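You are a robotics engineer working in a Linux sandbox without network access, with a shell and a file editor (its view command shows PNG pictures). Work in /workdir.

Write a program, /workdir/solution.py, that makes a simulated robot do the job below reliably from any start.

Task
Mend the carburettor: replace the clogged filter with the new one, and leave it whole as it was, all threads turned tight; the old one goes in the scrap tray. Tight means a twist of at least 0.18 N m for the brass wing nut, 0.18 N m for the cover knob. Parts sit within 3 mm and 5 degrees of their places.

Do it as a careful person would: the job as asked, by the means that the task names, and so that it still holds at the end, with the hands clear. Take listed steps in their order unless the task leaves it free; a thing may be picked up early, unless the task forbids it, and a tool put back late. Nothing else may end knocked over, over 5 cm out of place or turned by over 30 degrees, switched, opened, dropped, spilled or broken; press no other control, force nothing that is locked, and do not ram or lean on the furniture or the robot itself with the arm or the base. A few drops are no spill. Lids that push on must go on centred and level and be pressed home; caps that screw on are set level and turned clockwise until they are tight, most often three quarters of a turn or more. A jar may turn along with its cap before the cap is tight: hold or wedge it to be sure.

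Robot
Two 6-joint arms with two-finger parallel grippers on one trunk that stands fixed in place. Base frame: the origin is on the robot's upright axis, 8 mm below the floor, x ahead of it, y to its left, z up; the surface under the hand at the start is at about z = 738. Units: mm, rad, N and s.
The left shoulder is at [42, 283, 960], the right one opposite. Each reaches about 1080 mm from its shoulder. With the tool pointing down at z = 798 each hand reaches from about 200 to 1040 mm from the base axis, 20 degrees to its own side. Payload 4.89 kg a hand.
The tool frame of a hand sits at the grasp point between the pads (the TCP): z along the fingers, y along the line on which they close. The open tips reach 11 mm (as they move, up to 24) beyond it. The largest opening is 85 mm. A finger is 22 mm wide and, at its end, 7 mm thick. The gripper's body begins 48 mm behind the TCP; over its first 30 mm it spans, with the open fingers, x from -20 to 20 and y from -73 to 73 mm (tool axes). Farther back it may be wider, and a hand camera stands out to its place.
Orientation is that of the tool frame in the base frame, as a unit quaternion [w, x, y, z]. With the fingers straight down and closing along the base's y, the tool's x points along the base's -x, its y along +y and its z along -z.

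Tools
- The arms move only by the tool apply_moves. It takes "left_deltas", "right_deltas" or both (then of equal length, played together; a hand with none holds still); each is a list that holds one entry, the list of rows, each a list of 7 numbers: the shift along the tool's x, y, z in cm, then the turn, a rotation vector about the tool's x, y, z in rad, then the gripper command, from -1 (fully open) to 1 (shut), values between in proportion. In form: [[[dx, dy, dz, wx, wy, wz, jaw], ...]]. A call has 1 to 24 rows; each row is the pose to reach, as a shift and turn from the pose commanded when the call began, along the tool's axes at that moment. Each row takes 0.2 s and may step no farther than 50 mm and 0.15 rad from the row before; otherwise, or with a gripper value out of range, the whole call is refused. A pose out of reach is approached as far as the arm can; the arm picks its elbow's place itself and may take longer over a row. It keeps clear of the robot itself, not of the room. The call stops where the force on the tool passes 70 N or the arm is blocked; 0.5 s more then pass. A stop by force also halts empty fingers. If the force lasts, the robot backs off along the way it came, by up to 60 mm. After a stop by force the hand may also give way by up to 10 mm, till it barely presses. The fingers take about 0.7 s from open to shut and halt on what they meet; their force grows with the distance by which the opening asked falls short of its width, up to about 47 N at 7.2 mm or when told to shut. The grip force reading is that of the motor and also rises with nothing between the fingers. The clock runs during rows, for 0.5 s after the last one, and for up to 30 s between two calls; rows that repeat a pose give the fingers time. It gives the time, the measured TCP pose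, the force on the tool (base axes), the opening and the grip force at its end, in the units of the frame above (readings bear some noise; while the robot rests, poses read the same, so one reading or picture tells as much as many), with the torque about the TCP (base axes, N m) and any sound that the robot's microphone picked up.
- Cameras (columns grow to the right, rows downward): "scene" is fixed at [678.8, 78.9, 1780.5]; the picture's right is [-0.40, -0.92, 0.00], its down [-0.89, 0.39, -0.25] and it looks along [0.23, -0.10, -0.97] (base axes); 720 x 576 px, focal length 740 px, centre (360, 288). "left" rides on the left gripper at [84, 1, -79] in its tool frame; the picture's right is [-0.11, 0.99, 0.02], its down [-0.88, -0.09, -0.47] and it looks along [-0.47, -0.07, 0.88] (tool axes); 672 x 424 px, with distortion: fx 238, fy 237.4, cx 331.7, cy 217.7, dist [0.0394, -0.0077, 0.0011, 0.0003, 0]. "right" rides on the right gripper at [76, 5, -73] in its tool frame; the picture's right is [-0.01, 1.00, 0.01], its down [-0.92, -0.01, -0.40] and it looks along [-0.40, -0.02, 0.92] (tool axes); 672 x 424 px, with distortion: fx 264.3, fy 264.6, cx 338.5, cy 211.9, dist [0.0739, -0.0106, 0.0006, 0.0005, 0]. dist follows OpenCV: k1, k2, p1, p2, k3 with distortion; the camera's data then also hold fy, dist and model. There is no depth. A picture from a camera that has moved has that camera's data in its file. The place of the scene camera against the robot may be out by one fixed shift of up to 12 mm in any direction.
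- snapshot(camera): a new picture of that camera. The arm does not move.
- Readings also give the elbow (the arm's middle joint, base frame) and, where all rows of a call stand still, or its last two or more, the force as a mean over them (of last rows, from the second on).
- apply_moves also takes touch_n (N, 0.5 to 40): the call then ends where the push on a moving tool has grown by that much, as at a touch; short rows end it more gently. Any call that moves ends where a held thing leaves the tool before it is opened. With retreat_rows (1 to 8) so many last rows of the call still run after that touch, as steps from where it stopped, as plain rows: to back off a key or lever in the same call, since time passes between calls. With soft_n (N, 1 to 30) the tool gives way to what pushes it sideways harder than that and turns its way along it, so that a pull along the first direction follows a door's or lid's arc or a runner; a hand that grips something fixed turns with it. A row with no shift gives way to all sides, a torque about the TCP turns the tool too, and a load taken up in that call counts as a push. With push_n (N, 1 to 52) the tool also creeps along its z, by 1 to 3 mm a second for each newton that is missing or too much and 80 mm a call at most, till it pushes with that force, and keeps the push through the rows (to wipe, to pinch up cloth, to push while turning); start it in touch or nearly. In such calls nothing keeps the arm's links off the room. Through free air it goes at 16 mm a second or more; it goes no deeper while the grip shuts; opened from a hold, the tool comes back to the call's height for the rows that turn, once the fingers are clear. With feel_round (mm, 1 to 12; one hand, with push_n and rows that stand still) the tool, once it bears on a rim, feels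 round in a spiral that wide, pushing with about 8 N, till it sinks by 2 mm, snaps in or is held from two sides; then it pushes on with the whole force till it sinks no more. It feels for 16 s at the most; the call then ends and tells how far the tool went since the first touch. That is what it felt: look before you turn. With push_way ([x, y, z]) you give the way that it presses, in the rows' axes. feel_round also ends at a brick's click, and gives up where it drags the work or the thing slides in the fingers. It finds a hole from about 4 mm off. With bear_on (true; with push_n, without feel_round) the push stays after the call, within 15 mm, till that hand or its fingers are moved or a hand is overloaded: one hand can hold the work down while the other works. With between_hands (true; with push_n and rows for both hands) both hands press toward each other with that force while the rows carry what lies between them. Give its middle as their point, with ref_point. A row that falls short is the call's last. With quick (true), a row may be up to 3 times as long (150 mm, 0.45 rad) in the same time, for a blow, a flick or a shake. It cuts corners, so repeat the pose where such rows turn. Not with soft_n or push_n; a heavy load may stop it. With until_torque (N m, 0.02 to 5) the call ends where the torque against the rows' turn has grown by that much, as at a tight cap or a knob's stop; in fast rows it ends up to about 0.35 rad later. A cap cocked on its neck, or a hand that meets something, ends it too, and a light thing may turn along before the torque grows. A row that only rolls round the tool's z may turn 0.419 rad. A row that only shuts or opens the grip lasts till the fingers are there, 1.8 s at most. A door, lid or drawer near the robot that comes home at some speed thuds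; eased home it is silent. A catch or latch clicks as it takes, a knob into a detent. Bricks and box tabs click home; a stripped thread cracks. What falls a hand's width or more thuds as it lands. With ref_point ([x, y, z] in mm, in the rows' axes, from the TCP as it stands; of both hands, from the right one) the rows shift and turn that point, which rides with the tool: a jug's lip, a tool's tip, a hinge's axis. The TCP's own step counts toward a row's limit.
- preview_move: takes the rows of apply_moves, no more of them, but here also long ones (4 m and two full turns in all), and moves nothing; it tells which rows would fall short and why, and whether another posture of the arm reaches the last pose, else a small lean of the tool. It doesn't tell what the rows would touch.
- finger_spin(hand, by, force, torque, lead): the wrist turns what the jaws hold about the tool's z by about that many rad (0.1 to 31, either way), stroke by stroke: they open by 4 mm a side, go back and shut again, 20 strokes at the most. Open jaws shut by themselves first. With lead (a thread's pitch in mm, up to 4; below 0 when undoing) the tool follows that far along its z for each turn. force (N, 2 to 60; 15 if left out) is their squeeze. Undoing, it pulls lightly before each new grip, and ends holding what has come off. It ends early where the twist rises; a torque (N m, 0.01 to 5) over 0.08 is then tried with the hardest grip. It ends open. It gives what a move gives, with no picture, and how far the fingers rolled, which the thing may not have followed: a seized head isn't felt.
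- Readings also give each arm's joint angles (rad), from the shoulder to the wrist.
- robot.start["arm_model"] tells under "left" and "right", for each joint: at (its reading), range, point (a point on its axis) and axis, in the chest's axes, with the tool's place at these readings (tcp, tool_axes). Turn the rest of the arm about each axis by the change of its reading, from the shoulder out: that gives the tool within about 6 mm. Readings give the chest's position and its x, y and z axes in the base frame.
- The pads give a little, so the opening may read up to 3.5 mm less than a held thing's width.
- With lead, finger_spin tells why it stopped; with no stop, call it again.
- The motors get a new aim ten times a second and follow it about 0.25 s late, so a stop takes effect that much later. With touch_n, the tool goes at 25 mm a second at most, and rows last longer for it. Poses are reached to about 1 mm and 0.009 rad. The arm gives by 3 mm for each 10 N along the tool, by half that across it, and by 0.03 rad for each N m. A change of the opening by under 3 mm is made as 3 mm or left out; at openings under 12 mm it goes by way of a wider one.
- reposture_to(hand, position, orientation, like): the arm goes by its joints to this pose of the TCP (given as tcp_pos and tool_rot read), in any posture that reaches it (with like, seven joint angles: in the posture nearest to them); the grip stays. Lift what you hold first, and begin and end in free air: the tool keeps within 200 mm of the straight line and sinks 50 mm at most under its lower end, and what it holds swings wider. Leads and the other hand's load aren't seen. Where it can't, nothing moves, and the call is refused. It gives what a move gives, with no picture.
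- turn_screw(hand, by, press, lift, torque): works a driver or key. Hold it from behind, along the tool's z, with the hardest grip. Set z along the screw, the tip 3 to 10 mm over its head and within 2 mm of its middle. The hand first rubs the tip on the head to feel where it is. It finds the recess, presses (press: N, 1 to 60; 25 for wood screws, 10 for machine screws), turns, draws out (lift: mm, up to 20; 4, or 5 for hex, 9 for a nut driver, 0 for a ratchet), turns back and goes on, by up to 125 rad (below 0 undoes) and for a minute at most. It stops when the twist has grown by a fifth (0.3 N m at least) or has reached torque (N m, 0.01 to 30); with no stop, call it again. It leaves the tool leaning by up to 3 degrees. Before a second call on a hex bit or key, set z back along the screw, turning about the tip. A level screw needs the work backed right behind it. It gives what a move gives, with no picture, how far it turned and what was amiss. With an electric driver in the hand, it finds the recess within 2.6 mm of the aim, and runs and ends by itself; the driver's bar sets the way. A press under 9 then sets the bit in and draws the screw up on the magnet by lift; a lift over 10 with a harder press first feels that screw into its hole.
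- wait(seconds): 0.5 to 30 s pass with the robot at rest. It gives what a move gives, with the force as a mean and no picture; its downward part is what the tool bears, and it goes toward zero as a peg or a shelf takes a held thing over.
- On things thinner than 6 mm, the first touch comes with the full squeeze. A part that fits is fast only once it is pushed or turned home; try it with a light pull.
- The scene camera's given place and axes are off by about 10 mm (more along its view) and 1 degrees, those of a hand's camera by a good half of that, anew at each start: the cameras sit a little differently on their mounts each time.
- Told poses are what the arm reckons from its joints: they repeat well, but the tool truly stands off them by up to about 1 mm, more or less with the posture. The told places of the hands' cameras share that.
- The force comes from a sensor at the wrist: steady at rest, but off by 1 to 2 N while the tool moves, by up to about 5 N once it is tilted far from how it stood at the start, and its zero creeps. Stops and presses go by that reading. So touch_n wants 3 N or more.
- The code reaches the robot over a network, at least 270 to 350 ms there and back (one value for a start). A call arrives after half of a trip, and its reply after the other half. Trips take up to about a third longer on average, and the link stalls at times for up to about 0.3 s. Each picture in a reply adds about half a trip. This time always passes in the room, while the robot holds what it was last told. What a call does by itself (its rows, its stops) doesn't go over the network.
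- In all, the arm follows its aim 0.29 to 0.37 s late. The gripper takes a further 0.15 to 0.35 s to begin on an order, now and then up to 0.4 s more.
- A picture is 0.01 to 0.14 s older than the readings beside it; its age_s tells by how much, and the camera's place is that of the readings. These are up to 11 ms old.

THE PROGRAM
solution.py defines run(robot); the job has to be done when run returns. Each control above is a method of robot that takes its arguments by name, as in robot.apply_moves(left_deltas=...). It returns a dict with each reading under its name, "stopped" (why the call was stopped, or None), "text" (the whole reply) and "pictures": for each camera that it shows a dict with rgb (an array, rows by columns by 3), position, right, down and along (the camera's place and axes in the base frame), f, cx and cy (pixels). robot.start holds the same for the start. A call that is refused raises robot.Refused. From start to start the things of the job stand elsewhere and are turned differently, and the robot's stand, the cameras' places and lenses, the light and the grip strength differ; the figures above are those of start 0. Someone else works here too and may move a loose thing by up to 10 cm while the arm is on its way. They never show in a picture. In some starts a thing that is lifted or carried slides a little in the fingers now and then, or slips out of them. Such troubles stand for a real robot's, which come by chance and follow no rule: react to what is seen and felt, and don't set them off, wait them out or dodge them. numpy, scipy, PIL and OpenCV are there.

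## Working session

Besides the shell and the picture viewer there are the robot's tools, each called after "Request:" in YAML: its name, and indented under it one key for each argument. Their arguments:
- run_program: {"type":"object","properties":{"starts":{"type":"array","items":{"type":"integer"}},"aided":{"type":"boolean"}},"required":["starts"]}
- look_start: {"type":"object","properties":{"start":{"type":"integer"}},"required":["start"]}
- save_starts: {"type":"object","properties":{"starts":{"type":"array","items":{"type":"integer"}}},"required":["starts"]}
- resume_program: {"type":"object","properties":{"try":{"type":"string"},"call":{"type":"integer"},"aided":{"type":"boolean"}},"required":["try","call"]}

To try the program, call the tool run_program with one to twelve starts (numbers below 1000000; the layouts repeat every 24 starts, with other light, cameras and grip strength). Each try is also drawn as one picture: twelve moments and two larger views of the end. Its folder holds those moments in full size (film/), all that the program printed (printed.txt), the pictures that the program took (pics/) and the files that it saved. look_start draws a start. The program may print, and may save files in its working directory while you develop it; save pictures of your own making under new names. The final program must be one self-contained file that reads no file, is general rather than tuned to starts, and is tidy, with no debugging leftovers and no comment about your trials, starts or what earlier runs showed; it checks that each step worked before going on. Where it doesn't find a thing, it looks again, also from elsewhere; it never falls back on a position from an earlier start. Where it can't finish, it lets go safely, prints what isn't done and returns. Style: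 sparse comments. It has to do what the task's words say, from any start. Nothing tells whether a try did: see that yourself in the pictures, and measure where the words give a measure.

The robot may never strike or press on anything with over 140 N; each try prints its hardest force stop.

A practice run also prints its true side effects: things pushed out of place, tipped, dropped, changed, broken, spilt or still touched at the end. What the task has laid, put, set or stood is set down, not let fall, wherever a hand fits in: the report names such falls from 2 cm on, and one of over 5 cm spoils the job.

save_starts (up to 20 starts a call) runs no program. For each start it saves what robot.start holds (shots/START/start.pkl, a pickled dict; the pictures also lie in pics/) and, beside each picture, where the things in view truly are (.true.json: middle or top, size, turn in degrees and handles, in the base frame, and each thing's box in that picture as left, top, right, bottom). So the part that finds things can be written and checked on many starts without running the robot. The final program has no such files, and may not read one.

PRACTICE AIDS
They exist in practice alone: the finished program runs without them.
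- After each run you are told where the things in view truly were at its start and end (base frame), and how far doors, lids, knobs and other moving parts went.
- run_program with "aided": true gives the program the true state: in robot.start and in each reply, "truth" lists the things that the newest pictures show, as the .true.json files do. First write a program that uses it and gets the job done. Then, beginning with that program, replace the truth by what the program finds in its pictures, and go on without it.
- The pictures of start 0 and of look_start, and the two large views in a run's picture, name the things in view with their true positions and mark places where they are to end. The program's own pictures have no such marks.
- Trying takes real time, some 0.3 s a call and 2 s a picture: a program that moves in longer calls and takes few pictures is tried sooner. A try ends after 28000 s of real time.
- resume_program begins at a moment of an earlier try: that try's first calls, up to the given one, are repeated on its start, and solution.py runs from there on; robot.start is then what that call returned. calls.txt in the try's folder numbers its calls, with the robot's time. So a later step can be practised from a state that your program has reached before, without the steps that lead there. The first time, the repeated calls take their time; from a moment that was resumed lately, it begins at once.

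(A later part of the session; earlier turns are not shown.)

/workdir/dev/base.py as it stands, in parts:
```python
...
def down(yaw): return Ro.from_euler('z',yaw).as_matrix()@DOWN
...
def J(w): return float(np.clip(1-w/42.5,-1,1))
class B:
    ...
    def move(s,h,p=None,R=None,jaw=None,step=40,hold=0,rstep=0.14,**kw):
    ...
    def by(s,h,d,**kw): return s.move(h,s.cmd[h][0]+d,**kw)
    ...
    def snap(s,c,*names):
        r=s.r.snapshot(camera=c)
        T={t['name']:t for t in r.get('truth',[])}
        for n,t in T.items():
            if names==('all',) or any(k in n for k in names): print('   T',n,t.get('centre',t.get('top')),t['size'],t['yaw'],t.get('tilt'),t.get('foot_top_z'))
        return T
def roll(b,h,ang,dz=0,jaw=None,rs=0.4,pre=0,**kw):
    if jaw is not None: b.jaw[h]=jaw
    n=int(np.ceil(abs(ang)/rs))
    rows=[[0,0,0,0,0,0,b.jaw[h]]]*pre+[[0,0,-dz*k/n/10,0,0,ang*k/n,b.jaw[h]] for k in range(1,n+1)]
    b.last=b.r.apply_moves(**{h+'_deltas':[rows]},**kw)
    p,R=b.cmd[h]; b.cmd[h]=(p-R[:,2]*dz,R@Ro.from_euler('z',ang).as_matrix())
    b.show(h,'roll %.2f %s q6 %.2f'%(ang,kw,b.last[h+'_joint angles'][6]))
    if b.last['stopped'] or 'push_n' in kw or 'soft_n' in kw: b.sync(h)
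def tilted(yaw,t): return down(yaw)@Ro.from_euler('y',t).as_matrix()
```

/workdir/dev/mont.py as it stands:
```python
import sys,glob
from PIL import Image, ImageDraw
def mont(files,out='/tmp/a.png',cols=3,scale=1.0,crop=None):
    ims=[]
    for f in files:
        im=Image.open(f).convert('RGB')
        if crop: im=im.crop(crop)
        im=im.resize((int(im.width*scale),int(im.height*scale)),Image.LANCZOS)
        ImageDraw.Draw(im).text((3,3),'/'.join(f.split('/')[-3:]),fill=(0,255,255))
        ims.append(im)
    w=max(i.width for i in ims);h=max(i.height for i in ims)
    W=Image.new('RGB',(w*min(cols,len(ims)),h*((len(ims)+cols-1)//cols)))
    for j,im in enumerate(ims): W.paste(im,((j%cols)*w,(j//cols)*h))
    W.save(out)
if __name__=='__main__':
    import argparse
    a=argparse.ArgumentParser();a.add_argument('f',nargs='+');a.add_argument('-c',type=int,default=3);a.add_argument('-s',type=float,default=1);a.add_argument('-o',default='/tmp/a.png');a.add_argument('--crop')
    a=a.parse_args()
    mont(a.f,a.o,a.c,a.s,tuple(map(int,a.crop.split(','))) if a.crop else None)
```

View /tmp/a.png

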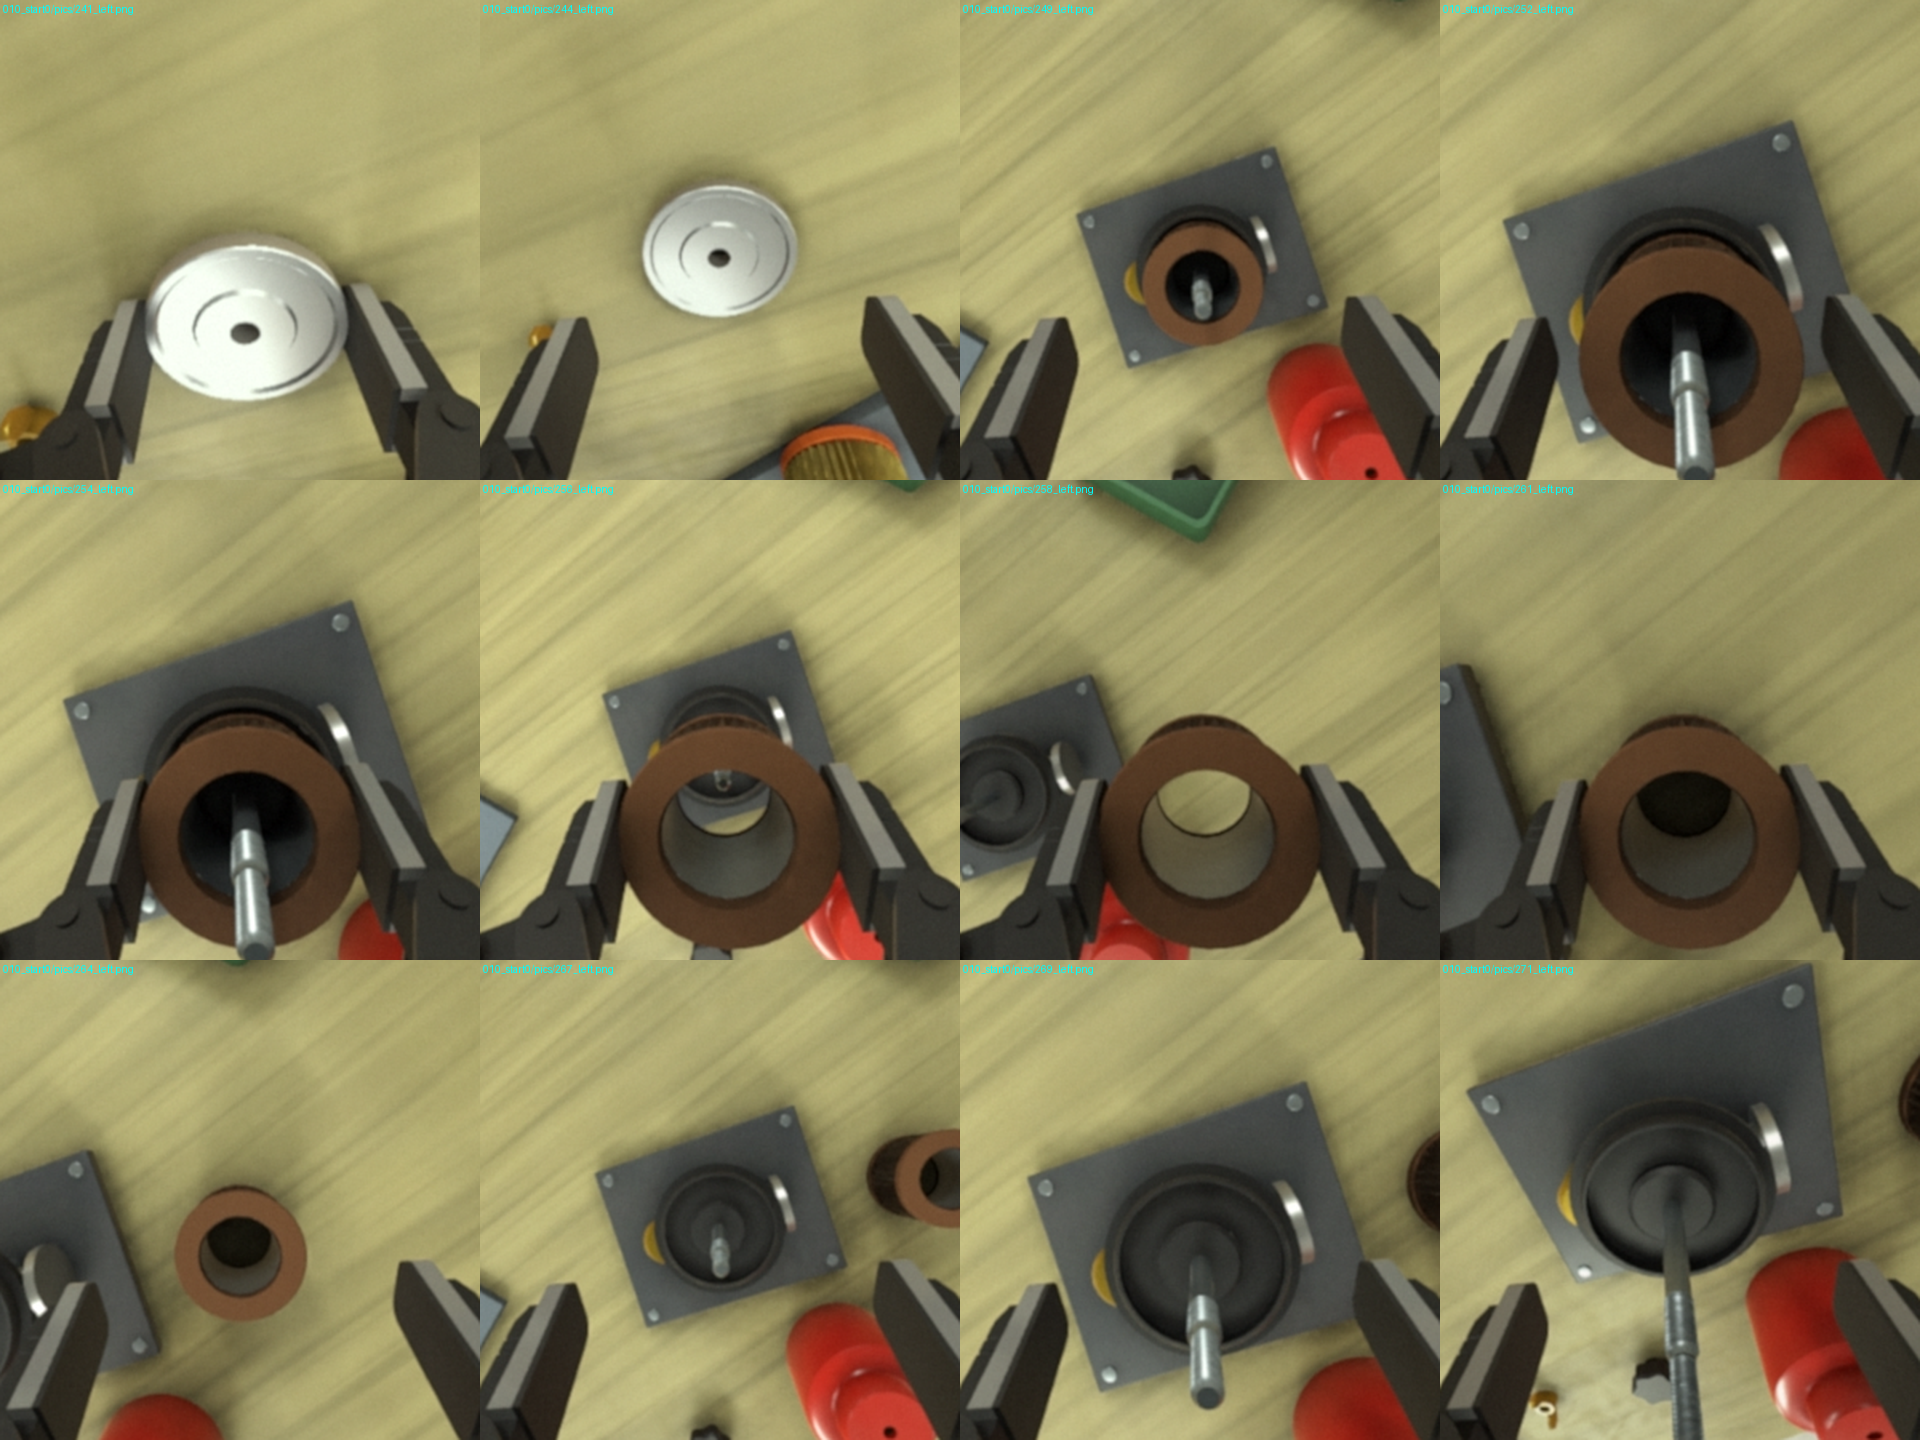

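```bash
cd /workdir && cat dev/base.py - > solution.py <<'E'
def run(robot):
    import time
    t0=time.time()
    b=B(robot); h='left'
    R=tilted(2.6,0.45)
    b.move(h,[864,320,930],R)
    b.move(h,[864,320,860],R); b.snap(h,'new')
    b.move(h,[863.6,320,799],R,touch_n=5)
    b.move(h,jaw=1); b.snap(h,'new')
    b.move(h,[863.6,320,945],R)
    b.move(h,[857.3,22.2,945],R); b.snap(h,'new')
    b.move(h,[857.3,22.2,856],R,touch_n=4); b.snap(h,'new')
    b.by(h,[0,0,-20],touch_n=5,step=2); b.snap(h,'new')
    b.move(h,jaw=J(80))
    b.move(h,[857.3,22.2,920],R); b.snap(h,'new')
    b.move(h,[780,150,920],down(1.2))
    R=down(-0.3)
    b.move(h,[720.1,309,920],R)
    b.move(h,[720.1,309,775],R)
    b.move(h,[720.1,309,757.8],R,touch_n=4)
    b.move(h,jaw=1); b.snap(h,'plate')
    b.move(h,[720.1,309,920],R)
    b.move(h,[857.3,22,920],R); b.snap(h,'plate')
    b.move(h,[857.3,22,856],R,touch_n=4); b.snap(h,'plate')
    b.move(h,jaw=J(80))
    b.move(h,[857.3,22,920],R)
    b.move(h,[740.5,219,920],R,jaw=J(35))
    b.move(h,[740.5,219,790],R)
    b.move(h,[740.5,219,763.8],R,touch_n=4)
    b.move(h,jaw=1); b.snap(h,'nut')
    b.move(h,[740.5,219,920],R)
    b.move(h,[857.3,22,920],R)
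    roll(b,h,-2.9)
    b.move(h,[857.3,22,875],touch_n=4); b.snap(h,'nut')
    b.by(h,[0,0,-1],hold=2)
    for i in range(20):
        roll(b,h,np.pi,dz=-0.5,jaw=1,pre=1,until_torque=0.1); b.snap(h,'nut','carb')
        if b.last['stopped']: break
        roll(b,h,-np.pi,jaw=J(44),pre=1)
    b.move(h,hold=1)
    print(time.time()-t0)
E
```

```text
(no output)
```

Request:
resume_program:
  try: "010_start0"
  call: 236
  aided: true

```text
start 0: the program ran to its end; ended at 706 s after 73 calls; force stops 0; side effects: ac nut is still touched; picture: runs/011_start0/film.png
truly, at the start (base frame, mm): mower carburettor middle [858.0, 23.0, 811.0], turned -107.0 degrees; new filter middle [864.0, 320.0, 773.0], turned -8.0 degrees; air filter cover middle [858.0, 23.0, 832.0], turned -107.0 degrees; cover knob middle [858.0, 23.0, 883.0], turned -107.0 degrees; scrap tray top [1010.0, -253.0, 742.0], turned -66.0 degrees; air cleaner board middle [942.0, 347.0, 743.0], turned -66.0 degrees
truly, at the end (base frame, mm): mower carburettor middle [857.0, 22.0, 811.0], turned -107.0 degrees; new filter middle [858.0, 22.0, 816.0], turned -8.0 degrees; filter end plate middle [857.0, 22.0, 846.0], turned -107.0 degrees; air filter cover middle [721.0, 9.0, 780.0], turned -107.0 degrees; brass wing nut middle [857.0, 22.0, 858.0], turned 34.0 degrees; cover knob middle [721.0, 129.0, 747.0], turned -106.0 degrees; clogged filter middle [802.0, -109.0, 764.0], turned -108.0 degrees; scrap tray top [1010.0, -253.0, 742.0], turned -66.0 degrees; scrap tray middle [1010.0, -253.0, 753.0], turned -66.0 degrees; air cleaner board middle [942.0, 347.0, 743.0], turned -66.0 degrees; air cleaner leaflet middle [1271.0, 76.0, 871.0], turned -87.0 degrees
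.54 F [0.6, -0.7, 0.0] M [0.18, 0.09, 0.03] gap 15.5 46.4 
   T mower carburettor [857.0, 22.0, 811.0] [155.0, 124.0, 146.0] -107.0 0 [738.0, 884.0]
   T brass wing nut [857.0, 22.0, 861.0] [35.0, 17.0, 17.0] -28.0 0 [852.0, 869.0]
roll -3.14 {} q6 2.92 | t 678.2 [857.4  22.1 878.3] e [ 0.4  -0.22 -0.  ] [-5.  4.  6.] yaw 2.60 F [0.8, -0.6, 0.0] M [0.09, 0.08, 0.0] gap 44.6 0.1 
roll 3.14 {'until_torque': 0.1} q6 -0.23 | t 681.9 [857.5  21.8 877.7] e [ 0.5  -0.53 -0.1 ] [-7. -4. -0.] yaw -0.54 F [0.9, -0.7, -0.4] M [0.13, 0.1, 0.02] gap 15.5 47.2 
   T mower carburettor [857.0, 22.0, 811.0] [155.0, 124.0, 146.0] -107.0 0 [738.0, 884.0]
   T brass wing nut [857.0, 22.0, 860.0] [35.0, 17.0, 17.0] 151.0 0 [852.0, 868.0]
roll -3.14 {} q6 2.92 | t 685.6 [857.7  21.7 877.7] e [ 0.7  -0.63 -0.1 ] [-4.  1.  6.] yaw 2.60 F [0.8, -0.8, 0.1] M [0.14, 0.1, -0.01] gap 44.6 0.1 
roll 3.14 {'until_torque': 0.1} q6 -0.23 | t 689.5 [857.2  22.1 877.4] e [ 0.2  -0.23  0.1 ] [-9. -2.  4.] yaw -0.54 F [0.5, -0.8, -0.2] M [0.18, 0.07, 0.01] gap 15.5 46.8 
   T mower carburettor [857.0, 22.0, 811.0] [155.0, 124.0, 146.0] -107.0 0 [738.0, 884.0]
   T brass wing nut [857.0, 22.0, 859.0] [35.0, 17.0, 17.0] -29.0 0 [851.0, 868.0]
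roll -3.14 {} q6 2.91 | t 693.2 [857.   21.7 877.5] e [ 0.   -0.63  0.2 ] [-7. -4.  4.] yaw 2.60 F [0.7, -1.0, 0.5] M [0.16, 0.08, -0.01] gap 44.6 0.1 
roll 3.14 {'until_torque': 0.1} q6 -0.23 | t 696.9 [857.6  21.9 876.7] e [ 0.6  -0.43 -0.1 ] [-9. -2. -0.] yaw -0.54 F [0.4, -0.4, -0.2] M [-0.12, 0.1, -0.01] gap 15.5 47.2 
   T mower carburettor [857.0, 22.0, 811.0] [155.0, 124.0, 146.0] -107.0 0 [738.0, 884.0]
   T brass wing nut [857.0, 22.0, 859.0] [35.0, 17.0, 17.0] 151.0 0 [850.0, 867.0]
roll -3.14 {} q6 2.91 | t 700.6 [857.5  21.7 877.8] e [ 0.5  -0.63  1.  ] [-5.  4.  4.] yaw 2.60 F [0.5, -0.1, 0.1] M [0.03, 0.04, -0.01] gap 44.6 0.1 
roll 3.14 {'until_torque': 0.1} q6 0.63 | t 704.1 [857.1  21.8 877.5] e [ 0.1  -0.53  1.2 ] [ -7.  -7. 858.] yaw 0.31 F [0.5, 0.0, 0.4] M [0.08, 0.04, -0.04] gap 14.9 46.5 ['stopped in row 9 (left hand): the torque grew by the amount asked; the commanded pose is now the measured one']
   T mower carburettor [857.0, 22.0, 811.0] [155.0, 124.0, 146.0] -107.0 0 [738.0, 884.0]
   T brass wing nut [857.0, 22.0, 858.0] [35.0, 17.0, 17.0] 34.0 0 [850.0, 867.0]
mv[857.1  21.8 877.5]  | t 705.8 [857.1  21.8 877.5] e [0. 0. 0.] [-0. -0.  4.] yaw 0.32 F [0.55, -0.05, 0.98] M [0.04, 0.11, -0.01] gap 14.9 47.1 
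149.25175762176514
```

```bash
cd /workdir; cat runs/011*/printed.txt | grep -e ' T ' -e touch -e 'roll 3' | cut -c1-200|head -30; tail -1 runs/011*/calls.txt
```

```text
   T new filter [864.0, 320.0, 773.0] [60.0, 60.0, 52.0] -8.0 0 [747.0, 799.0]
mv[863.6 320.  799. ] {'touch_n': 5} | t 561.6 [863.3 320.5 798.4] e [-0.3  0.5 -0.6] [-2.  7.  7.] yaw 2.61 F [-0.5, 0.3, 1.6] M [0.01, -0.04, 0.03] gap 85.1 0.0 
   T new filter [864.0, 320.0, 773.0] [60.0, 60.0, 52.0] -8.0 0 [747.0, 799.0]
   T new filter [858.0, 22.0, 920.0] [60.0, 60.0, 52.0] -8.0 0 [894.0, 946.0]
mv[857.3  22.2 856. ] {'touch_n': 4} | t 573.4 [857.8  22.2 855.6] e [ 0.5  0.  -0.4] [3. 6. 2.] yaw 2.60 F [0.1, 0.5, 1.1] M [-0.03, 0.03, 0.01] gap 59.7 46.3 
   T new filter [858.0, 22.0, 830.0] [60.0, 60.0, 52.0] -8.0 0 [804.0, 856.0]
mv[857.3  22.2 836. ] {'touch_n': 5} | t 576.8 [857.3  22.7 841.3] e [0.  0.5 5.3] [3. 6. 2.] yaw 2.60 F [0.1, 0.2, 2.5] M [0.0, 0.06, 0.04] gap 59.7 46.7 ["stopped in row 11 (left hand): the force on
   T new filter [858.0, 22.0, 816.0] [60.0, 60.0, 52.0] -8.0 0 [790.0, 842.0]
   T new filter [858.0, 22.0, 816.0] [60.0, 60.0, 52.0] -8.0 0 [790.0, 842.0]
mv[720.1 309.  757.8] {'touch_n': 4} | t 589.9 [720.8 309.2 757.6] e [ 0.7  0.2 -0.2] [-6.  1.  1.] yaw -0.30 F [0.3, -1.1, 0.2] M [0.16, 0.02, 0.0] gap 80.5 0.1 
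   T filter end plate [720.0, 309.0, 742.0] [60.0, 60.0, 8.0] -107.0 0 [738.0, 746.0]
   T filter end plate [857.0, 22.0, 904.0] [60.0, 60.0, 8.0] -107.0 0 [900.0, 908.0]
mv[857.3  22.  856. ] {'touch_n': 4} | t 600.8 [857.5  22.  861.2] e [0.2 0.  5.2] [-4.  3. -1.] yaw -0.30 F [0.8, -1.0, 0.4] M [0.14, 0.1, -0.02] gap 60.1 45.8 ["stopped in row 2 (left hand): the for
   T filter end plate [857.0, 22.0, 846.0] [60.0, 60.0, 8.0] -107.0 0 [842.0, 850.0]
mv[740.5 219.  763.8] {'touch_n': 4} | t 610.0 [740.7 219.2 764.2] e [0.2 0.2 0.4] [ 0.  0. -1.] yaw -0.30 F [0.5, -1.5, 0.2] M [0.22, 0.05, 0.01] gap 34.6 0.0 
   T brass wing nut [740.0, 219.0, 746.0] [35.0, 17.0, 17.0] -15.0 0 [738.0, 755.0]
mv[857.3  22.  875. ] {'touch_n': 4} | t 622.5 [857.   22.3 882.8] e [-0.3  0.3  7.8] [ 6.  0. -3.] yaw 2.60 F [0.1, -1.3, 0.8] M [0.17, -0.01, 0.0] gap 15.5 46.7 ["stopped in row 2 (left hand): the f
   T brass wing nut [858.0, 22.0, 865.0] [35.0, 17.0, 17.0] 152.0 0 [857.0, 873.0]
roll 3.14 {'until_torque': 0.1} q6 -0.24 | t 627.6 [858.   22.  882.1] e [ 1.  -0.3  0.8] [-7. -4. -4.] yaw -0.55 F [3.5, -2.0, 2.6] M [-0.05, 0.05, 0.03] gap 15.5 47.0 
   T mower carburettor [858.0, 22.0, 811.0] [155.0, 124.0, 146.0] -107.0 0 [738.0, 884.0]
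   T brass wing nut [858.0, 22.0, 865.0] [35.0, 17.0, 17.0] -29.0 0 [856.0, 873.0]
roll 3.14 {'until_torque': 0.1} q6 -0.23 | t 635.6 [857.6  22.1 880.6] e [ 0.6  -0.21 -0.2 ] [-7. -2.  2.] yaw -0.54 F [-0.5, -0.1, 0.5] M [0.09, -0.09, 0.02] gap 15.8 46.9 
   T mower carburettor [858.0, 22.0, 811.0] [155.0, 124.0, 146.0] -107.0 0 [738.0, 884.0]
   T brass wing nut [858.0, 22.0, 864.0] [35.0, 17.0, 17.0] 151.0 0 [856.0, 872.0]
roll 3.14 {'until_torque': 0.1} q6 -0.23 | t 643.3 [857.3  22.3 880. ] e [ 0.3  -0.01 -0.3 ] [-7. -4.  4.] yaw -0.54 F [0.7, -0.8, -0.2] M [0.13, 0.1, 0.03] gap 15.8 46.3 
   T mower carburettor [858.0, 22.0, 811.0] [155.0, 124.0, 146.0] -107.0 0 [738.0, 884.0]
   T brass wing nut [858.0, 22.0, 863.0] [35.0, 17.0, 17.0] -29.0 0 [855.0, 872.0]
roll 3.14 {'until_torque': 0.1} q6 -0.23 | t 651.6 [857.5  22.3 879.5] e [ 0.5  -0.01 -0.3 ] [-9. -2.  2.] yaw -0.54 F [0.4, -0.8, 0.2] M [0.12, 0.07, -0.02] gap 15.8 46.7 
   T mower carburettor [858.0, 22.0, 811.0] [155.0, 124.0, 146.0] -107.0 0 [738.0, 884.0]
   T brass wing nut [858.0, 22.0, 863.0] [35.0, 17.0, 17.0] 151.0 0 [854.0, 871.0]
309 705.8 s apply_moves
```

```bash
cd /workdir && cat dev/base.py - > solution.py <<'E'
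def run(robot):
    import time
    t0=time.time()
    b=B(robot); h='left'
    for i in range(14):
        roll(b,h,0.035); b.move(h,hold=1); b.snap(h,'nut','carb')
        if abs(b.last[h+'_moment'][2])>0.9: break
    print(time.time()-t0)
E
```

```text
(no output)
```

Request:
resume_program:
  try: "011_start0"
  call: 309
  aided: true

```text
start 0: the program ran to its end; ended at 745 s after 42 calls; force stops 0; side effects: ac nut is still touched; picture: runs/012_start0/film.png
truly, at the start (base frame, mm): mower carburettor middle [858.0, 23.0, 811.0], turned -107.0 degrees; new filter middle [864.0, 320.0, 773.0], turned -8.0 degrees; air filter cover middle [858.0, 23.0, 832.0], turned -107.0 degrees; cover knob middle [858.0, 23.0, 883.0], turned -107.0 degrees; scrap tray top [1010.0, -253.0, 742.0], turned -66.0 degrees; air cleaner board middle [942.0, 347.0, 743.0], turned -66.0 degrees
truly, at the end (base frame, mm): mower carburettor middle [857.0, 22.0, 811.0], turned -107.0 degrees; new filter middle [858.0, 22.0, 816.0], turned -8.0 degrees; filter end plate middle [857.0, 22.0, 846.0], turned -107.0 degrees; air filter cover middle [721.0, 9.0, 780.0], turned -107.0 degrees; brass wing nut middle [857.0, 22.0, 858.0], turned 13.0 degrees; cover knob middle [721.0, 129.0, 747.0], turned -106.0 degrees; clogged filter middle [802.0, -109.0, 764.0], turned -108.0 degrees; scrap tray top [1010.0, -253.0, 742.0], turned -66.0 degrees; scrap tray middle [1010.0, -253.0, 753.0], turned -66.0 degrees; air cleaner board middle [942.0, 347.0, 743.0], turned -66.0 degrees; air cleaner leaflet middle [1271.0, 76.0, 871.0], turned -87.0 degrees
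 124.0, 146.0] -107.0 0 [738.0, 884.0]
   T brass wing nut [857.0, 22.0, 858.0] [35.0, 17.0, 17.0] 21.0 0 [850.0, 867.0]
roll 0.04 {} q6 0.28 | t 732.0 [857.1  22.  877.6] e [0.  0.1 0.1] [-1. -0.  5.] yaw -0.03 F [1.3, -1.6, 2.6] M [0.21, 0.06, 0.25] gap 14.5 46.9 
mv[857.1  21.9 877.5]  | t 733.2 [857.1  22.  877.6] e [0.  0.1 0.1] [-1. -0.  1.] yaw -0.03 F [0.72, -1.27, 2.92] M [0.24, -0.13, 0.09] gap 14.5 47.0 
   T mower carburettor [857.0, 22.0, 811.0] [155.0, 124.0, 146.0] -107.0 0 [738.0, 884.0]
   T brass wing nut [857.0, 22.0, 858.0] [35.0, 17.0, 17.0] 19.0 0 [850.0, 867.0]
roll 0.04 {} q6 0.25 | t 734.7 [857.1  22.  877.6] e [0.  0.1 0.1] [-1. -0.  8.] yaw -0.06 F [0.1, -0.7, 3.1] M [0.05, -0.05, 0.28] gap 14.5 47.1 
mv[857.1  21.9 877.5]  | t 736.0 [857.1  22.  877.6] e [0.  0.1 0.1] [-1. -0.  4.] yaw -0.06 F [0.43, -0.9, 3.3] M [0.05, -0.03, 0.16] gap 14.5 47.1 
   T mower carburettor [857.0, 22.0, 811.0] [155.0, 124.0, 146.0] -107.0 0 [738.0, 884.0]
   T brass wing nut [857.0, 22.0, 858.0] [35.0, 17.0, 17.0] 18.0 0 [850.0, 867.0]
roll 0.04 {} q6 0.22 | t 737.5 [857.   22.  877.7] e [-0.1  0.1  0.2] [-1. -0.  9.] yaw -0.09 F [0.6, -0.7, 3.4] M [0.0, 0.1, 0.29] gap 13.9 46.2 
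mv[857.1  21.9 877.5]  | t 738.8 [857.   22.  877.7] e [-0.1  0.1  0.2] [-1. -2.  3.] yaw -0.10 F [1.21, -0.63, 2.9] M [0.0, -0.11, 0.17] gap 13.9 47.0 
   T mower carburettor [857.0, 22.0, 811.0] [155.0, 124.0, 146.0] -107.0 0 [738.0, 884.0]
   T brass wing nut [857.0, 22.0, 858.0] [35.0, 17.0, 17.0] 16.0 0 [850.0, 867.0]
roll 0.04 {} q6 0.18 | t 740.3 [857.   22.  877.7] e [-0.1  0.1  0.2] [-1. -2.  9.] yaw -0.13 F [1.5, -0.7, 2.5] M [0.07, 0.07, 0.32] gap 13.9 46.9 
mv[857.1  21.9 877.5]  | t 741.6 [857.   22.  877.7] e [-0.1  0.1  0.2] [-1. -2.  7.] yaw -0.13 F [0.83, -0.68, 3.14] M [-0.03, 0.24, 0.19] gap 13.9 46.9 
   T mower carburettor [857.0, 22.0, 811.0] [155.0, 124.0, 146.0] -107.0 0 [738.0, 884.0]
   T brass wing nut [857.0, 22.0, 858.0] [35.0, 17.0, 17.0] 15.0 0 [850.0, 867.0]
roll 0.04 {} q6 0.15 | t 743.1 [857.   22.  877.7] e [-0.1  0.1  0.2] [-1. -2.  6.] yaw -0.17 F [1.1, -1.9, 3.6] M [0.27, 0.2, 0.32] gap 13.9 46.6 
mv[857.1  21.9 877.5]  | t 744.4 [857.   22.  877.7] e [-0.1  0.1  0.2] [-1. -2.  2.] yaw -0.17 F [1.22, -1.54, 3.54] M [0.31, 0.23, 0.18] gap 13.9 46.8 
   T mower carburettor [857.0, 22.0, 811.0] [155.0, 124.0, 146.0] -107.0 0 [738.0, 884.0]
   T brass wing nut [857.0, 22.0, 858.0] [35.0, 17.0, 17.0] 13.0 0 [850.0, 867.0]
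69.76793050765991
```

```bash
cd /workdir; cat runs/012*/printed.txt | grep -v '^roll' | cut -c1-200|head -24; tail -1 runs/012*/calls.txt;  python3 dev/mont.py $(ls runs/012*/pics/*.png | sed -n '1p;4p;8p;14p') -c 4 --crop 260,200,440,380 -s 2.5
```

```text
mv[857.1  21.9 877.5]  | t 708.1 [857.1  21.9 877.5] e [0. 0. 0.] [-0. -0. -2.] yaw 0.28 F [0.43, -0.43, 0.59] M [0.05, -0.07, 0.01] gap 14.9 47.0 
   T mower carburettor [857.0, 22.0, 811.0] [155.0, 124.0, 146.0] -107.0 0 [738.0, 884.0]
   T brass wing nut [857.0, 22.0, 858.0] [35.0, 17.0, 17.0] 32.0 0 [850.0, 867.0]
mv[857.1  21.9 877.5]  | t 710.9 [857.1  21.9 877.5] e [0. 0. 0.] [-0. -0. -3.] yaw 0.24 F [0.43, -0.4, 0.15] M [0.08, 0.16, 0.01] gap 14.9 46.4 
   T mower carburettor [857.0, 22.0, 811.0] [155.0, 124.0, 146.0] -107.0 0 [738.0, 884.0]
   T brass wing nut [857.0, 22.0, 858.0] [35.0, 17.0, 17.0] 30.0 0 [850.0, 867.0]
mv[857.1  21.9 877.5]  | t 713.7 [857.1  21.9 877.5] e [0. 0. 0.] [-0. -0. -2.] yaw 0.21 F [0.18, -0.52, 0.21] M [-0.04, 0.0, 0.03] gap 14.9 46.6 
   T mower carburettor [857.0, 22.0, 811.0] [155.0, 124.0, 146.0] -107.0 0 [738.0, 884.0]
   T brass wing nut [857.0, 22.0, 858.0] [35.0, 17.0, 17.0] 29.0 0 [850.0, 867.0]
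mv[857.1  21.9 877.5]  | t 716.5 [857.1  21.9 877.5] e [0. 0. 0.] [-0. -0. -3.] yaw 0.17 F [0.38, -0.65, 0.09] M [0.06, 0.1, 0.04] gap 14.9 46.7 
   T mower carburettor [857.0, 22.0, 811.0] [155.0, 124.0, 146.0] -107.0 0 [738.0, 884.0]
   T brass wing nut [857.0, 22.0, 858.0] [35.0, 17.0, 17.0] 27.0 0 [850.0, 867.0]
mv[857.1  21.9 877.5]  | t 719.3 [857.1  21.9 877.5] e [0. 0. 0.] [-0. -0. -2.] yaw 0.14 F [0.22, -1.17, 0.07] M [0.27, 0.07, 0.06] gap 14.9 46.6 
   T mower carburettor [857.0, 22.0, 811.0] [155.0, 124.0, 146.0] -107.0 0 [738.0, 884.0]
   T brass wing nut [857.0, 22.0, 858.0] [35.0, 17.0, 17.0] 25.0 0 [850.0, 867.0]
mv[857.1  21.9 877.5]  | t 722.1 [857.1  21.9 877.5] e [0. 0. 0.] [-0. -0. -3.] yaw 0.10 F [0.26, -0.73, 0.35] M [0.06, -0.06, 0.04] gap 14.5 46.7 
   T mower carburettor [857.0, 22.0, 811.0] [155.0, 124.0, 146.0] -107.0 0 [738.0, 884.0]
   T brass wing nut [857.0, 22.0, 858.0] [35.0, 17.0, 17.0] 24.0 0 [850.0, 867.0]
mv[857.1  21.9 877.5]  | t 724.9 [857.1  21.9 877.6] e [0.  0.  0.1] [-0. -0. -2.] yaw 0.07 F [0.37, -0.63, 0.03] M [0.16, 0.07, 0.1] gap 14.5 46.6 
   T mower carburettor [857.0, 22.0, 811.0] [155.0, 124.0, 146.0] -107.0 0 [738.0, 884.0]
   T brass wing nut [857.0, 22.0, 858.0] [35.0, 17.0, 17.0] 23.0 0 [850.0, 867.0]
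mv[857.1  21.9 877.5]  | t 727.7 [857.1  21.9 877.6] e [0.  0.  0.1] [-1. -0. -1.] yaw 0.04 F [0.41, -0.9, 0.02] M [0.16, 0.02, 0.1] gap 14.5 46.6 
   T mower carburettor [857.0, 22.0, 811.0] [155.0, 124.0, 146.0] -107.0 0 [738.0, 884.0]
   T brass wing nut [857.0, 22.0, 858.0] [35.0, 17.0, 17.0] 22.0 0 [850.0, 867.0]
351 744.7 s snapshot
```

View /tmp/a.png

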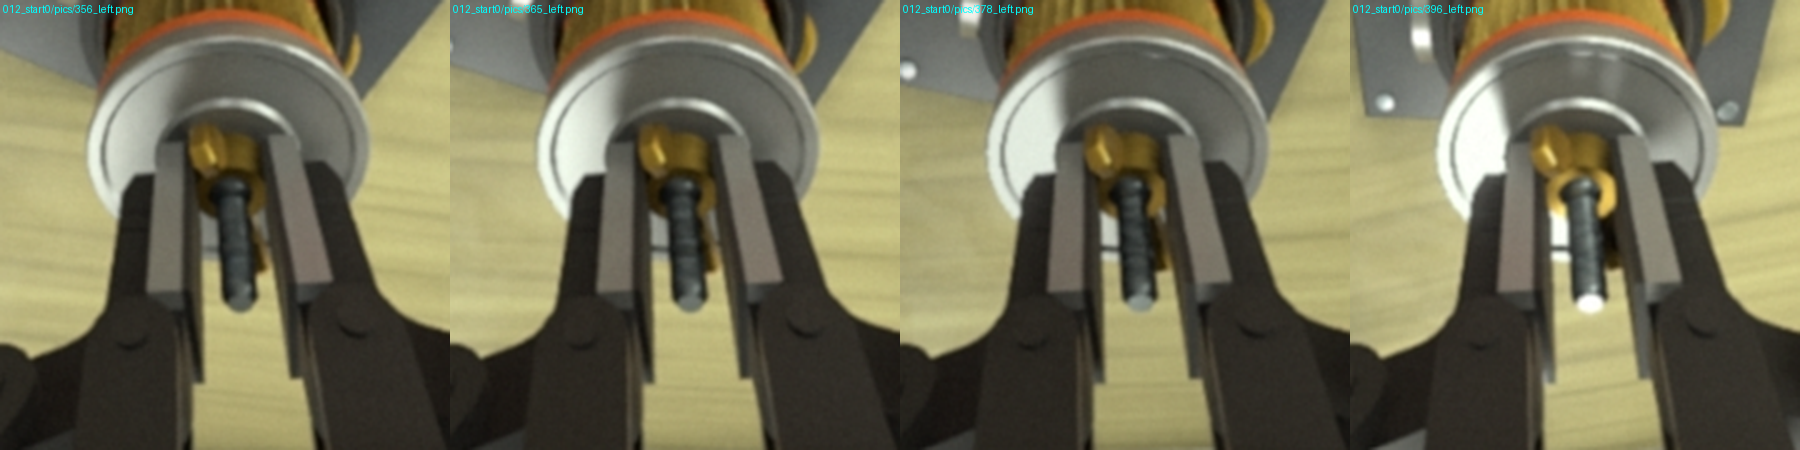

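```bash
cd /workdir && grep '^roll' runs/012*/printed.txt | sed 's/.*yaw/yaw/'; cat dev/base.py - > solution.py <<'E'
def run(robot):
    import time
    t0=time.time()
    b=B(robot); h='left'
    for i in range(12):
        roll(b,h,0.1,rs=0.035); b.snap(h,'nut','carb')
        if abs(b.last[h+'_moment'][2])>1.2: break
    print(time.time()-t0)
E
```

```text
yaw 0.28 F [0.4, -0.3, 0.7] M [0.07, 0.07, 0.07] gap 14.9 46.6 
yaw 0.25 F [0.9, -0.4, -0.1] M [0.08, 0.13, 0.08] gap 14.9 46.8 
yaw 0.21 F [-0.3, -0.2, 0.5] M [0.12, 0.12, 0.09] gap 14.9 46.5 
yaw 0.18 F [0.4, -0.7, 0.3] M [0.14, 0.12, 0.1] gap 14.9 46.9 
yaw 0.14 F [0.0, -1.2, 0.4] M [0.21, 0.06, 0.14] gap 14.9 46.8 
yaw 0.11 F [0.6, -1.0, 0.0] M [0.09, 0.0, 0.16] gap 14.5 46.4 
yaw 0.07 F [0.2, -0.7, 0.0] M [0.07, 0.01, 0.15] gap 14.5 46.9 
yaw 0.04 F [0.8, -1.1, -0.3] M [0.16, 0.02, 0.18] gap 14.5 46.6 
yaw 0.01 F [0.6, -0.9, 2.8] M [0.14, 0.16, 0.21] gap 14.5 47.2 
yaw -0.03 F [1.3, -1.6, 2.6] M [0.21, 0.06, 0.25] gap 14.5 46.9 
yaw -0.06 F [0.1, -0.7, 3.1] M [0.05, -0.05, 0.28] gap 14.5 47.1 
yaw -0.09 F [0.6, -0.7, 3.4] M [0.0, 0.1, 0.29] gap 13.9 46.2 
yaw -0.13 F [1.5, -0.7, 2.5] M [0.07, 0.07, 0.32] gap 13.9 46.9 
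yaw -0.17 F [1.1, -1.9, 3.6] M [0.27, 0.2, 0.32] gap 13.9 46.6 
```

Request:
resume_program:
  try: "012_start0"
  call: 350
  aided: true

```text
start 0: the program ran to its end; ended at 768 s after 24 calls; force stops 0; side effects: ac nut is still touched; picture: runs/013_start0/film.png
truly, at the start (base frame, mm): mower carburettor middle [858.0, 23.0, 811.0], turned -107.0 degrees; new filter middle [864.0, 320.0, 773.0], turned -8.0 degrees; air filter cover middle [858.0, 23.0, 832.0], turned -107.0 degrees; cover knob middle [858.0, 23.0, 883.0], turned -107.0 degrees; scrap tray top [1010.0, -253.0, 742.0], turned -66.0 degrees; air cleaner board middle [942.0, 347.0, 743.0], turned -66.0 degrees
truly, at the end (base frame, mm): mower carburettor middle [857.0, 22.0, 811.0], turned -136.0 degrees; new filter middle [857.0, 21.0, 816.0], turned -37.0 degrees; filter end plate middle [856.0, 22.0, 846.0], turned -136.0 degrees; air filter cover middle [719.0, 9.0, 780.0], turned -107.0 degrees; brass wing nut middle [857.0, 22.0, 858.0], turned -52.0 degrees; cover knob middle [721.0, 129.0, 747.0], turned -106.0 degrees; clogged filter middle [802.0, -109.0, 764.0], turned -108.0 degrees; scrap tray top [1010.0, -253.0, 742.0], turned -66.0 degrees; scrap tray middle [1010.0, -253.0, 753.0], turned -66.0 degrees; air cleaner board middle [942.0, 347.0, 743.0], turned -66.0 degrees; air cleaner leaflet middle [1271.0, 76.0, 871.0], turned -87.0 degrees
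.1, 2.5] M [0.03, -0.49, 0.75] gap 14.5 47.2 
   T mower carburettor [857.0, 22.0, 811.0] [155.0, 124.0, 146.0] -108.0 0 [738.0, 884.0]
   T brass wing nut [857.0, 22.0, 858.0] [35.0, 17.0, 17.0] -12.0 0 [850.0, 867.0]
roll 0.10 {} q6 -0.44 | t 755.5 [856.7  22.1 877.8] e [-0.3  0.1  0.1] [ 2.  5. 20.] yaw -0.75 F [-2.7, -0.1, 4.8] M [0.15, -0.08, 0.76] gap 14.5 46.9 
   T mower carburettor [857.0, 22.0, 811.0] [155.0, 124.0, 146.0] -111.0 0 [738.0, 884.0]
   T brass wing nut [857.0, 22.0, 858.0] [35.0, 17.0, 17.0] -17.0 0 [850.0, 867.0]
roll 0.10 {} q6 -0.54 | t 757.4 [856.9  22.1 877.8] e [-0.1  0.1  0.1] [ 4.  9. 21.] yaw -0.85 F [-1.4, -0.8, 4.0] M [0.06, -0.49, 0.67] gap 14.5 46.7 
   T mower carburettor [857.0, 22.0, 811.0] [155.0, 124.0, 146.0] -114.0 0 [738.0, 884.0]
   T brass wing nut [857.0, 22.0, 858.0] [35.0, 17.0, 17.0] -23.0 0 [850.0, 867.0]
roll 0.10 {} q6 -0.64 | t 759.3 [857.   22.  877.8] e [0.  0.  0.1] [ 4.  9. 19.] yaw -0.95 F [-1.5, -0.7, 5.5] M [0.3, 0.47, 0.83] gap 14.5 46.7 
   T mower carburettor [857.0, 22.0, 811.0] [155.0, 124.0, 146.0] -118.0 0 [738.0, 884.0]
   T brass wing nut [857.0, 22.0, 858.0] [35.0, 17.0, 17.0] -29.0 0 [850.0, 867.0]
roll 0.10 {} q6 -0.73 | t 761.2 [857.   21.9 877.8] e [ 0.  -0.1  0.1] [ 3.  7. 23.] yaw -1.05 F [-2.1, -0.6, 4.4] M [0.11, 0.0, 0.79] gap 14.9 46.8 
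   T mower carburettor [857.0, 22.0, 811.0] [155.0, 124.0, 146.0] -122.0 0 [738.0, 884.0]
   T brass wing nut [857.0, 22.0, 858.0] [35.0, 17.0, 17.0] -34.0 0 [850.0, 867.0]
roll 0.10 {} q6 -0.84 | t 763.3 [856.8  22.  877.9] e [-0.2  0.   0.2] [ 3.  7. 18.] yaw -1.15 F [-1.0, 0.6, 1.5] M [-0.15, -0.41, 0.67] gap 14.9 46.5 
   T mower carburettor [857.0, 22.0, 811.0] [155.0, 124.0, 146.0] -127.0 0 [738.0, 884.0]
   T brass wing nut [857.0, 22.0, 858.0] [35.0, 17.0, 17.0] -40.0 0 [850.0, 867.0]
roll 0.10 {} q6 -0.93 | t 765.2 [857.   21.8 877.9] e [ 0.  -0.2  0.2] [ 3.  6. 23.] yaw -1.25 F [-0.2, -0.6, 4.6] M [0.43, 0.6, 0.81] gap 14.9 46.4 
   T mower carburettor [857.0, 22.0, 811.0] [155.0, 124.0, 146.0] -131.0 0 [738.0, 884.0]
   T brass wing nut [857.0, 22.0, 858.0] [35.0, 17.0, 17.0] -46.0 0 [850.0, 867.0]
roll 0.10 {} q6 -1.03 | t 767.1 [856.9  21.8 877.9] e [-0.1 -0.2  0.2] [ 3.  6. 23.] yaw -1.35 F [-0.4, -1.0, 3.5] M [0.52, 0.47, 0.83] gap 14.9 46.8 
   T mower carburettor [857.0, 22.0, 811.0] [155.0, 124.0, 146.0] -136.0 0 [738.0, 884.0]
   T brass wing nut [857.0, 22.0, 858.0] [35.0, 17.0, 17.0] -51.0 0 [850.0, 867.0]
45.745849609375
```

```bash
cd /workdir; cat runs/013*/printed.txt | sed 's/.*yaw/yaw/' | cut -c1-200|head -18
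```

```text
yaw -0.26 F [0.2, -0.9, 4.6] M [0.29, 0.14, 0.37] gap 14.5 46.6 
   T mower carburettor [857.0, 22.0, 811.0] [155.0, 124.0, 146.0] -107.0 0 [738.0, 884.0]
   T brass wing nut [857.0, 22.0, 858.0] [35.0, 17.0, 17.0] 9.0 0 [850.0, 867.0]
yaw -0.36 F [1.6, -1.2, 2.0] M [0.07, 0.01, 0.6] gap 14.5 46.9 
   T mower carburettor [857.0, 22.0, 811.0] [155.0, 124.0, 146.0] -107.0 0 [738.0, 884.0]
   T brass wing nut [857.0, 22.0, 858.0] [35.0, 17.0, 17.0] 3.0 0 [850.0, 867.0]
yaw -0.45 F [1.3, -2.0, 1.8] M [0.16, -0.15, 0.64] gap 14.5 47.2 
   T mower carburettor [857.0, 22.0, 811.0] [155.0, 124.0, 146.0] -107.0 0 [738.0, 884.0]
   T brass wing nut [857.0, 22.0, 858.0] [35.0, 17.0, 17.0] -2.0 0 [850.0, 867.0]
yaw -0.55 F [0.7, -1.1, 2.8] M [0.08, -0.31, 0.7] gap 14.5 46.5 
   T mower carburettor [857.0, 22.0, 811.0] [155.0, 124.0, 146.0] -107.0 0 [738.0, 884.0]
   T brass wing nut [857.0, 22.0, 858.0] [35.0, 17.0, 17.0] -7.0 0 [850.0, 867.0]
yaw -0.65 F [-0.5, -1.1, 2.5] M [0.03, -0.49, 0.75] gap 14.5 47.2 
   T mower carburettor [857.0, 22.0, 811.0] [155.0, 124.0, 146.0] -108.0 0 [738.0, 884.0]
   T brass wing nut [857.0, 22.0, 858.0] [35.0, 17.0, 17.0] -12.0 0 [850.0, 867.0]
yaw -0.75 F [-2.7, -0.1, 4.8] M [0.15, -0.08, 0.76] gap 14.5 46.9 
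   T mower carburettor [857.0, 22.0, 811.0] [155.0, 124.0, 146.0] -111.0 0 [738.0, 884.0]
   T brass wing nut [857.0, 22.0, 858.0] [35.0, 17.0, 17.0] -17.0 0 [850.0, 867.0]
```

```bash
cd /workdir && cat dev/base.py - > solution.py <<'E'
def run(robot):
    import time
    t0=time.time()
    b=B(robot); h='left'
    b.move(h,jaw=J(44))
    b.move(h,[857,22,920],down(-0.3),jaw=J(75))
    b.move(h,[780,10,930],down(1.2))
    b.move(h,[721,10,930],down(2.4))
    R=tilted(2.4,0.3)
    b.move(h,[720.4,9.4,880],R); b.snap(h,'cover')
    b.move(h,[720.4,9.4,826],R,touch_n=4)
    b.move(h,jaw=1); b.snap(h,'cover')
    b.move(h,[720.4,9.4,980],R)
    b.move(h,[857.1,22,980],R); b.snap(h,'cover')
    b.move(h,[857.1,22,895],R,touch_n=4); b.snap(h,'cover')
    for d in [3.2,2.1,0]:
        b.move(h,np.array([857.1,22,895])+R[:,1]*d)
        b.by(h,[0,0,-22],touch_n=4,step=2); b.snap(h,'cover')
        if d: b.move(h,np.array([857.1,22,895])+R[:,1]*d)
    b.move(h,jaw=J(75))
    b.move(h,[857.1,22,925],R); b.snap(h,'cover')
    b.move(h,[780,80,925],down(1.2))
    R=down(-0.3+np.pi/6)
    b.move(h,[720.7,129.4,925],R,jaw=J(50))
    b.move(h,[720.7,129.4,800],R); b.snap(h,'knob')
    b.move(h,[720.7,129.4,763],R,touch_n=4)
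    b.move(h,jaw=1); b.snap(h,'knob')
    b.move(h,[720.7,129.4,920],R)
    b.move(h,[857.1,22,920],R)
    roll(b,h,-2.4); R=b.cmd[h][1]
    for d in [3.2,2.1,0]:
        b.move(h,np.array([857.1,22,914])+R[:,1]*d)
        b.by(h,[0,0,-16],touch_n=4,step=2); b.snap(h,'knob')
        if d: b.move(h,np.array([857.1,22,914])+R[:,1]*d)
    b.by(h,[0,0,-1],hold=2)
    for i in range(10):
        roll(b,h,5*np.pi/3,dz=-0.83,jaw=1,pre=1,until_torque=0.1); b.snap(h,'knob','carb')
        if b.last['stopped']: break
        roll(b,h,-5*np.pi/3,jaw=J(44),pre=1)
    if b.last[h+'_joint angles'][6]<-1: roll(b,h,-np.pi,jaw=J(44),pre=1); b.move(h,jaw=1)
    for i in range(12):
        roll(b,h,0.1,rs=0.035); b.snap(h,'knob','carb','cover')
        if abs(b.last[h+'_moment'][2])>0.75: break
    print(time.time()-t0)
E
```

```text
(no output)
```

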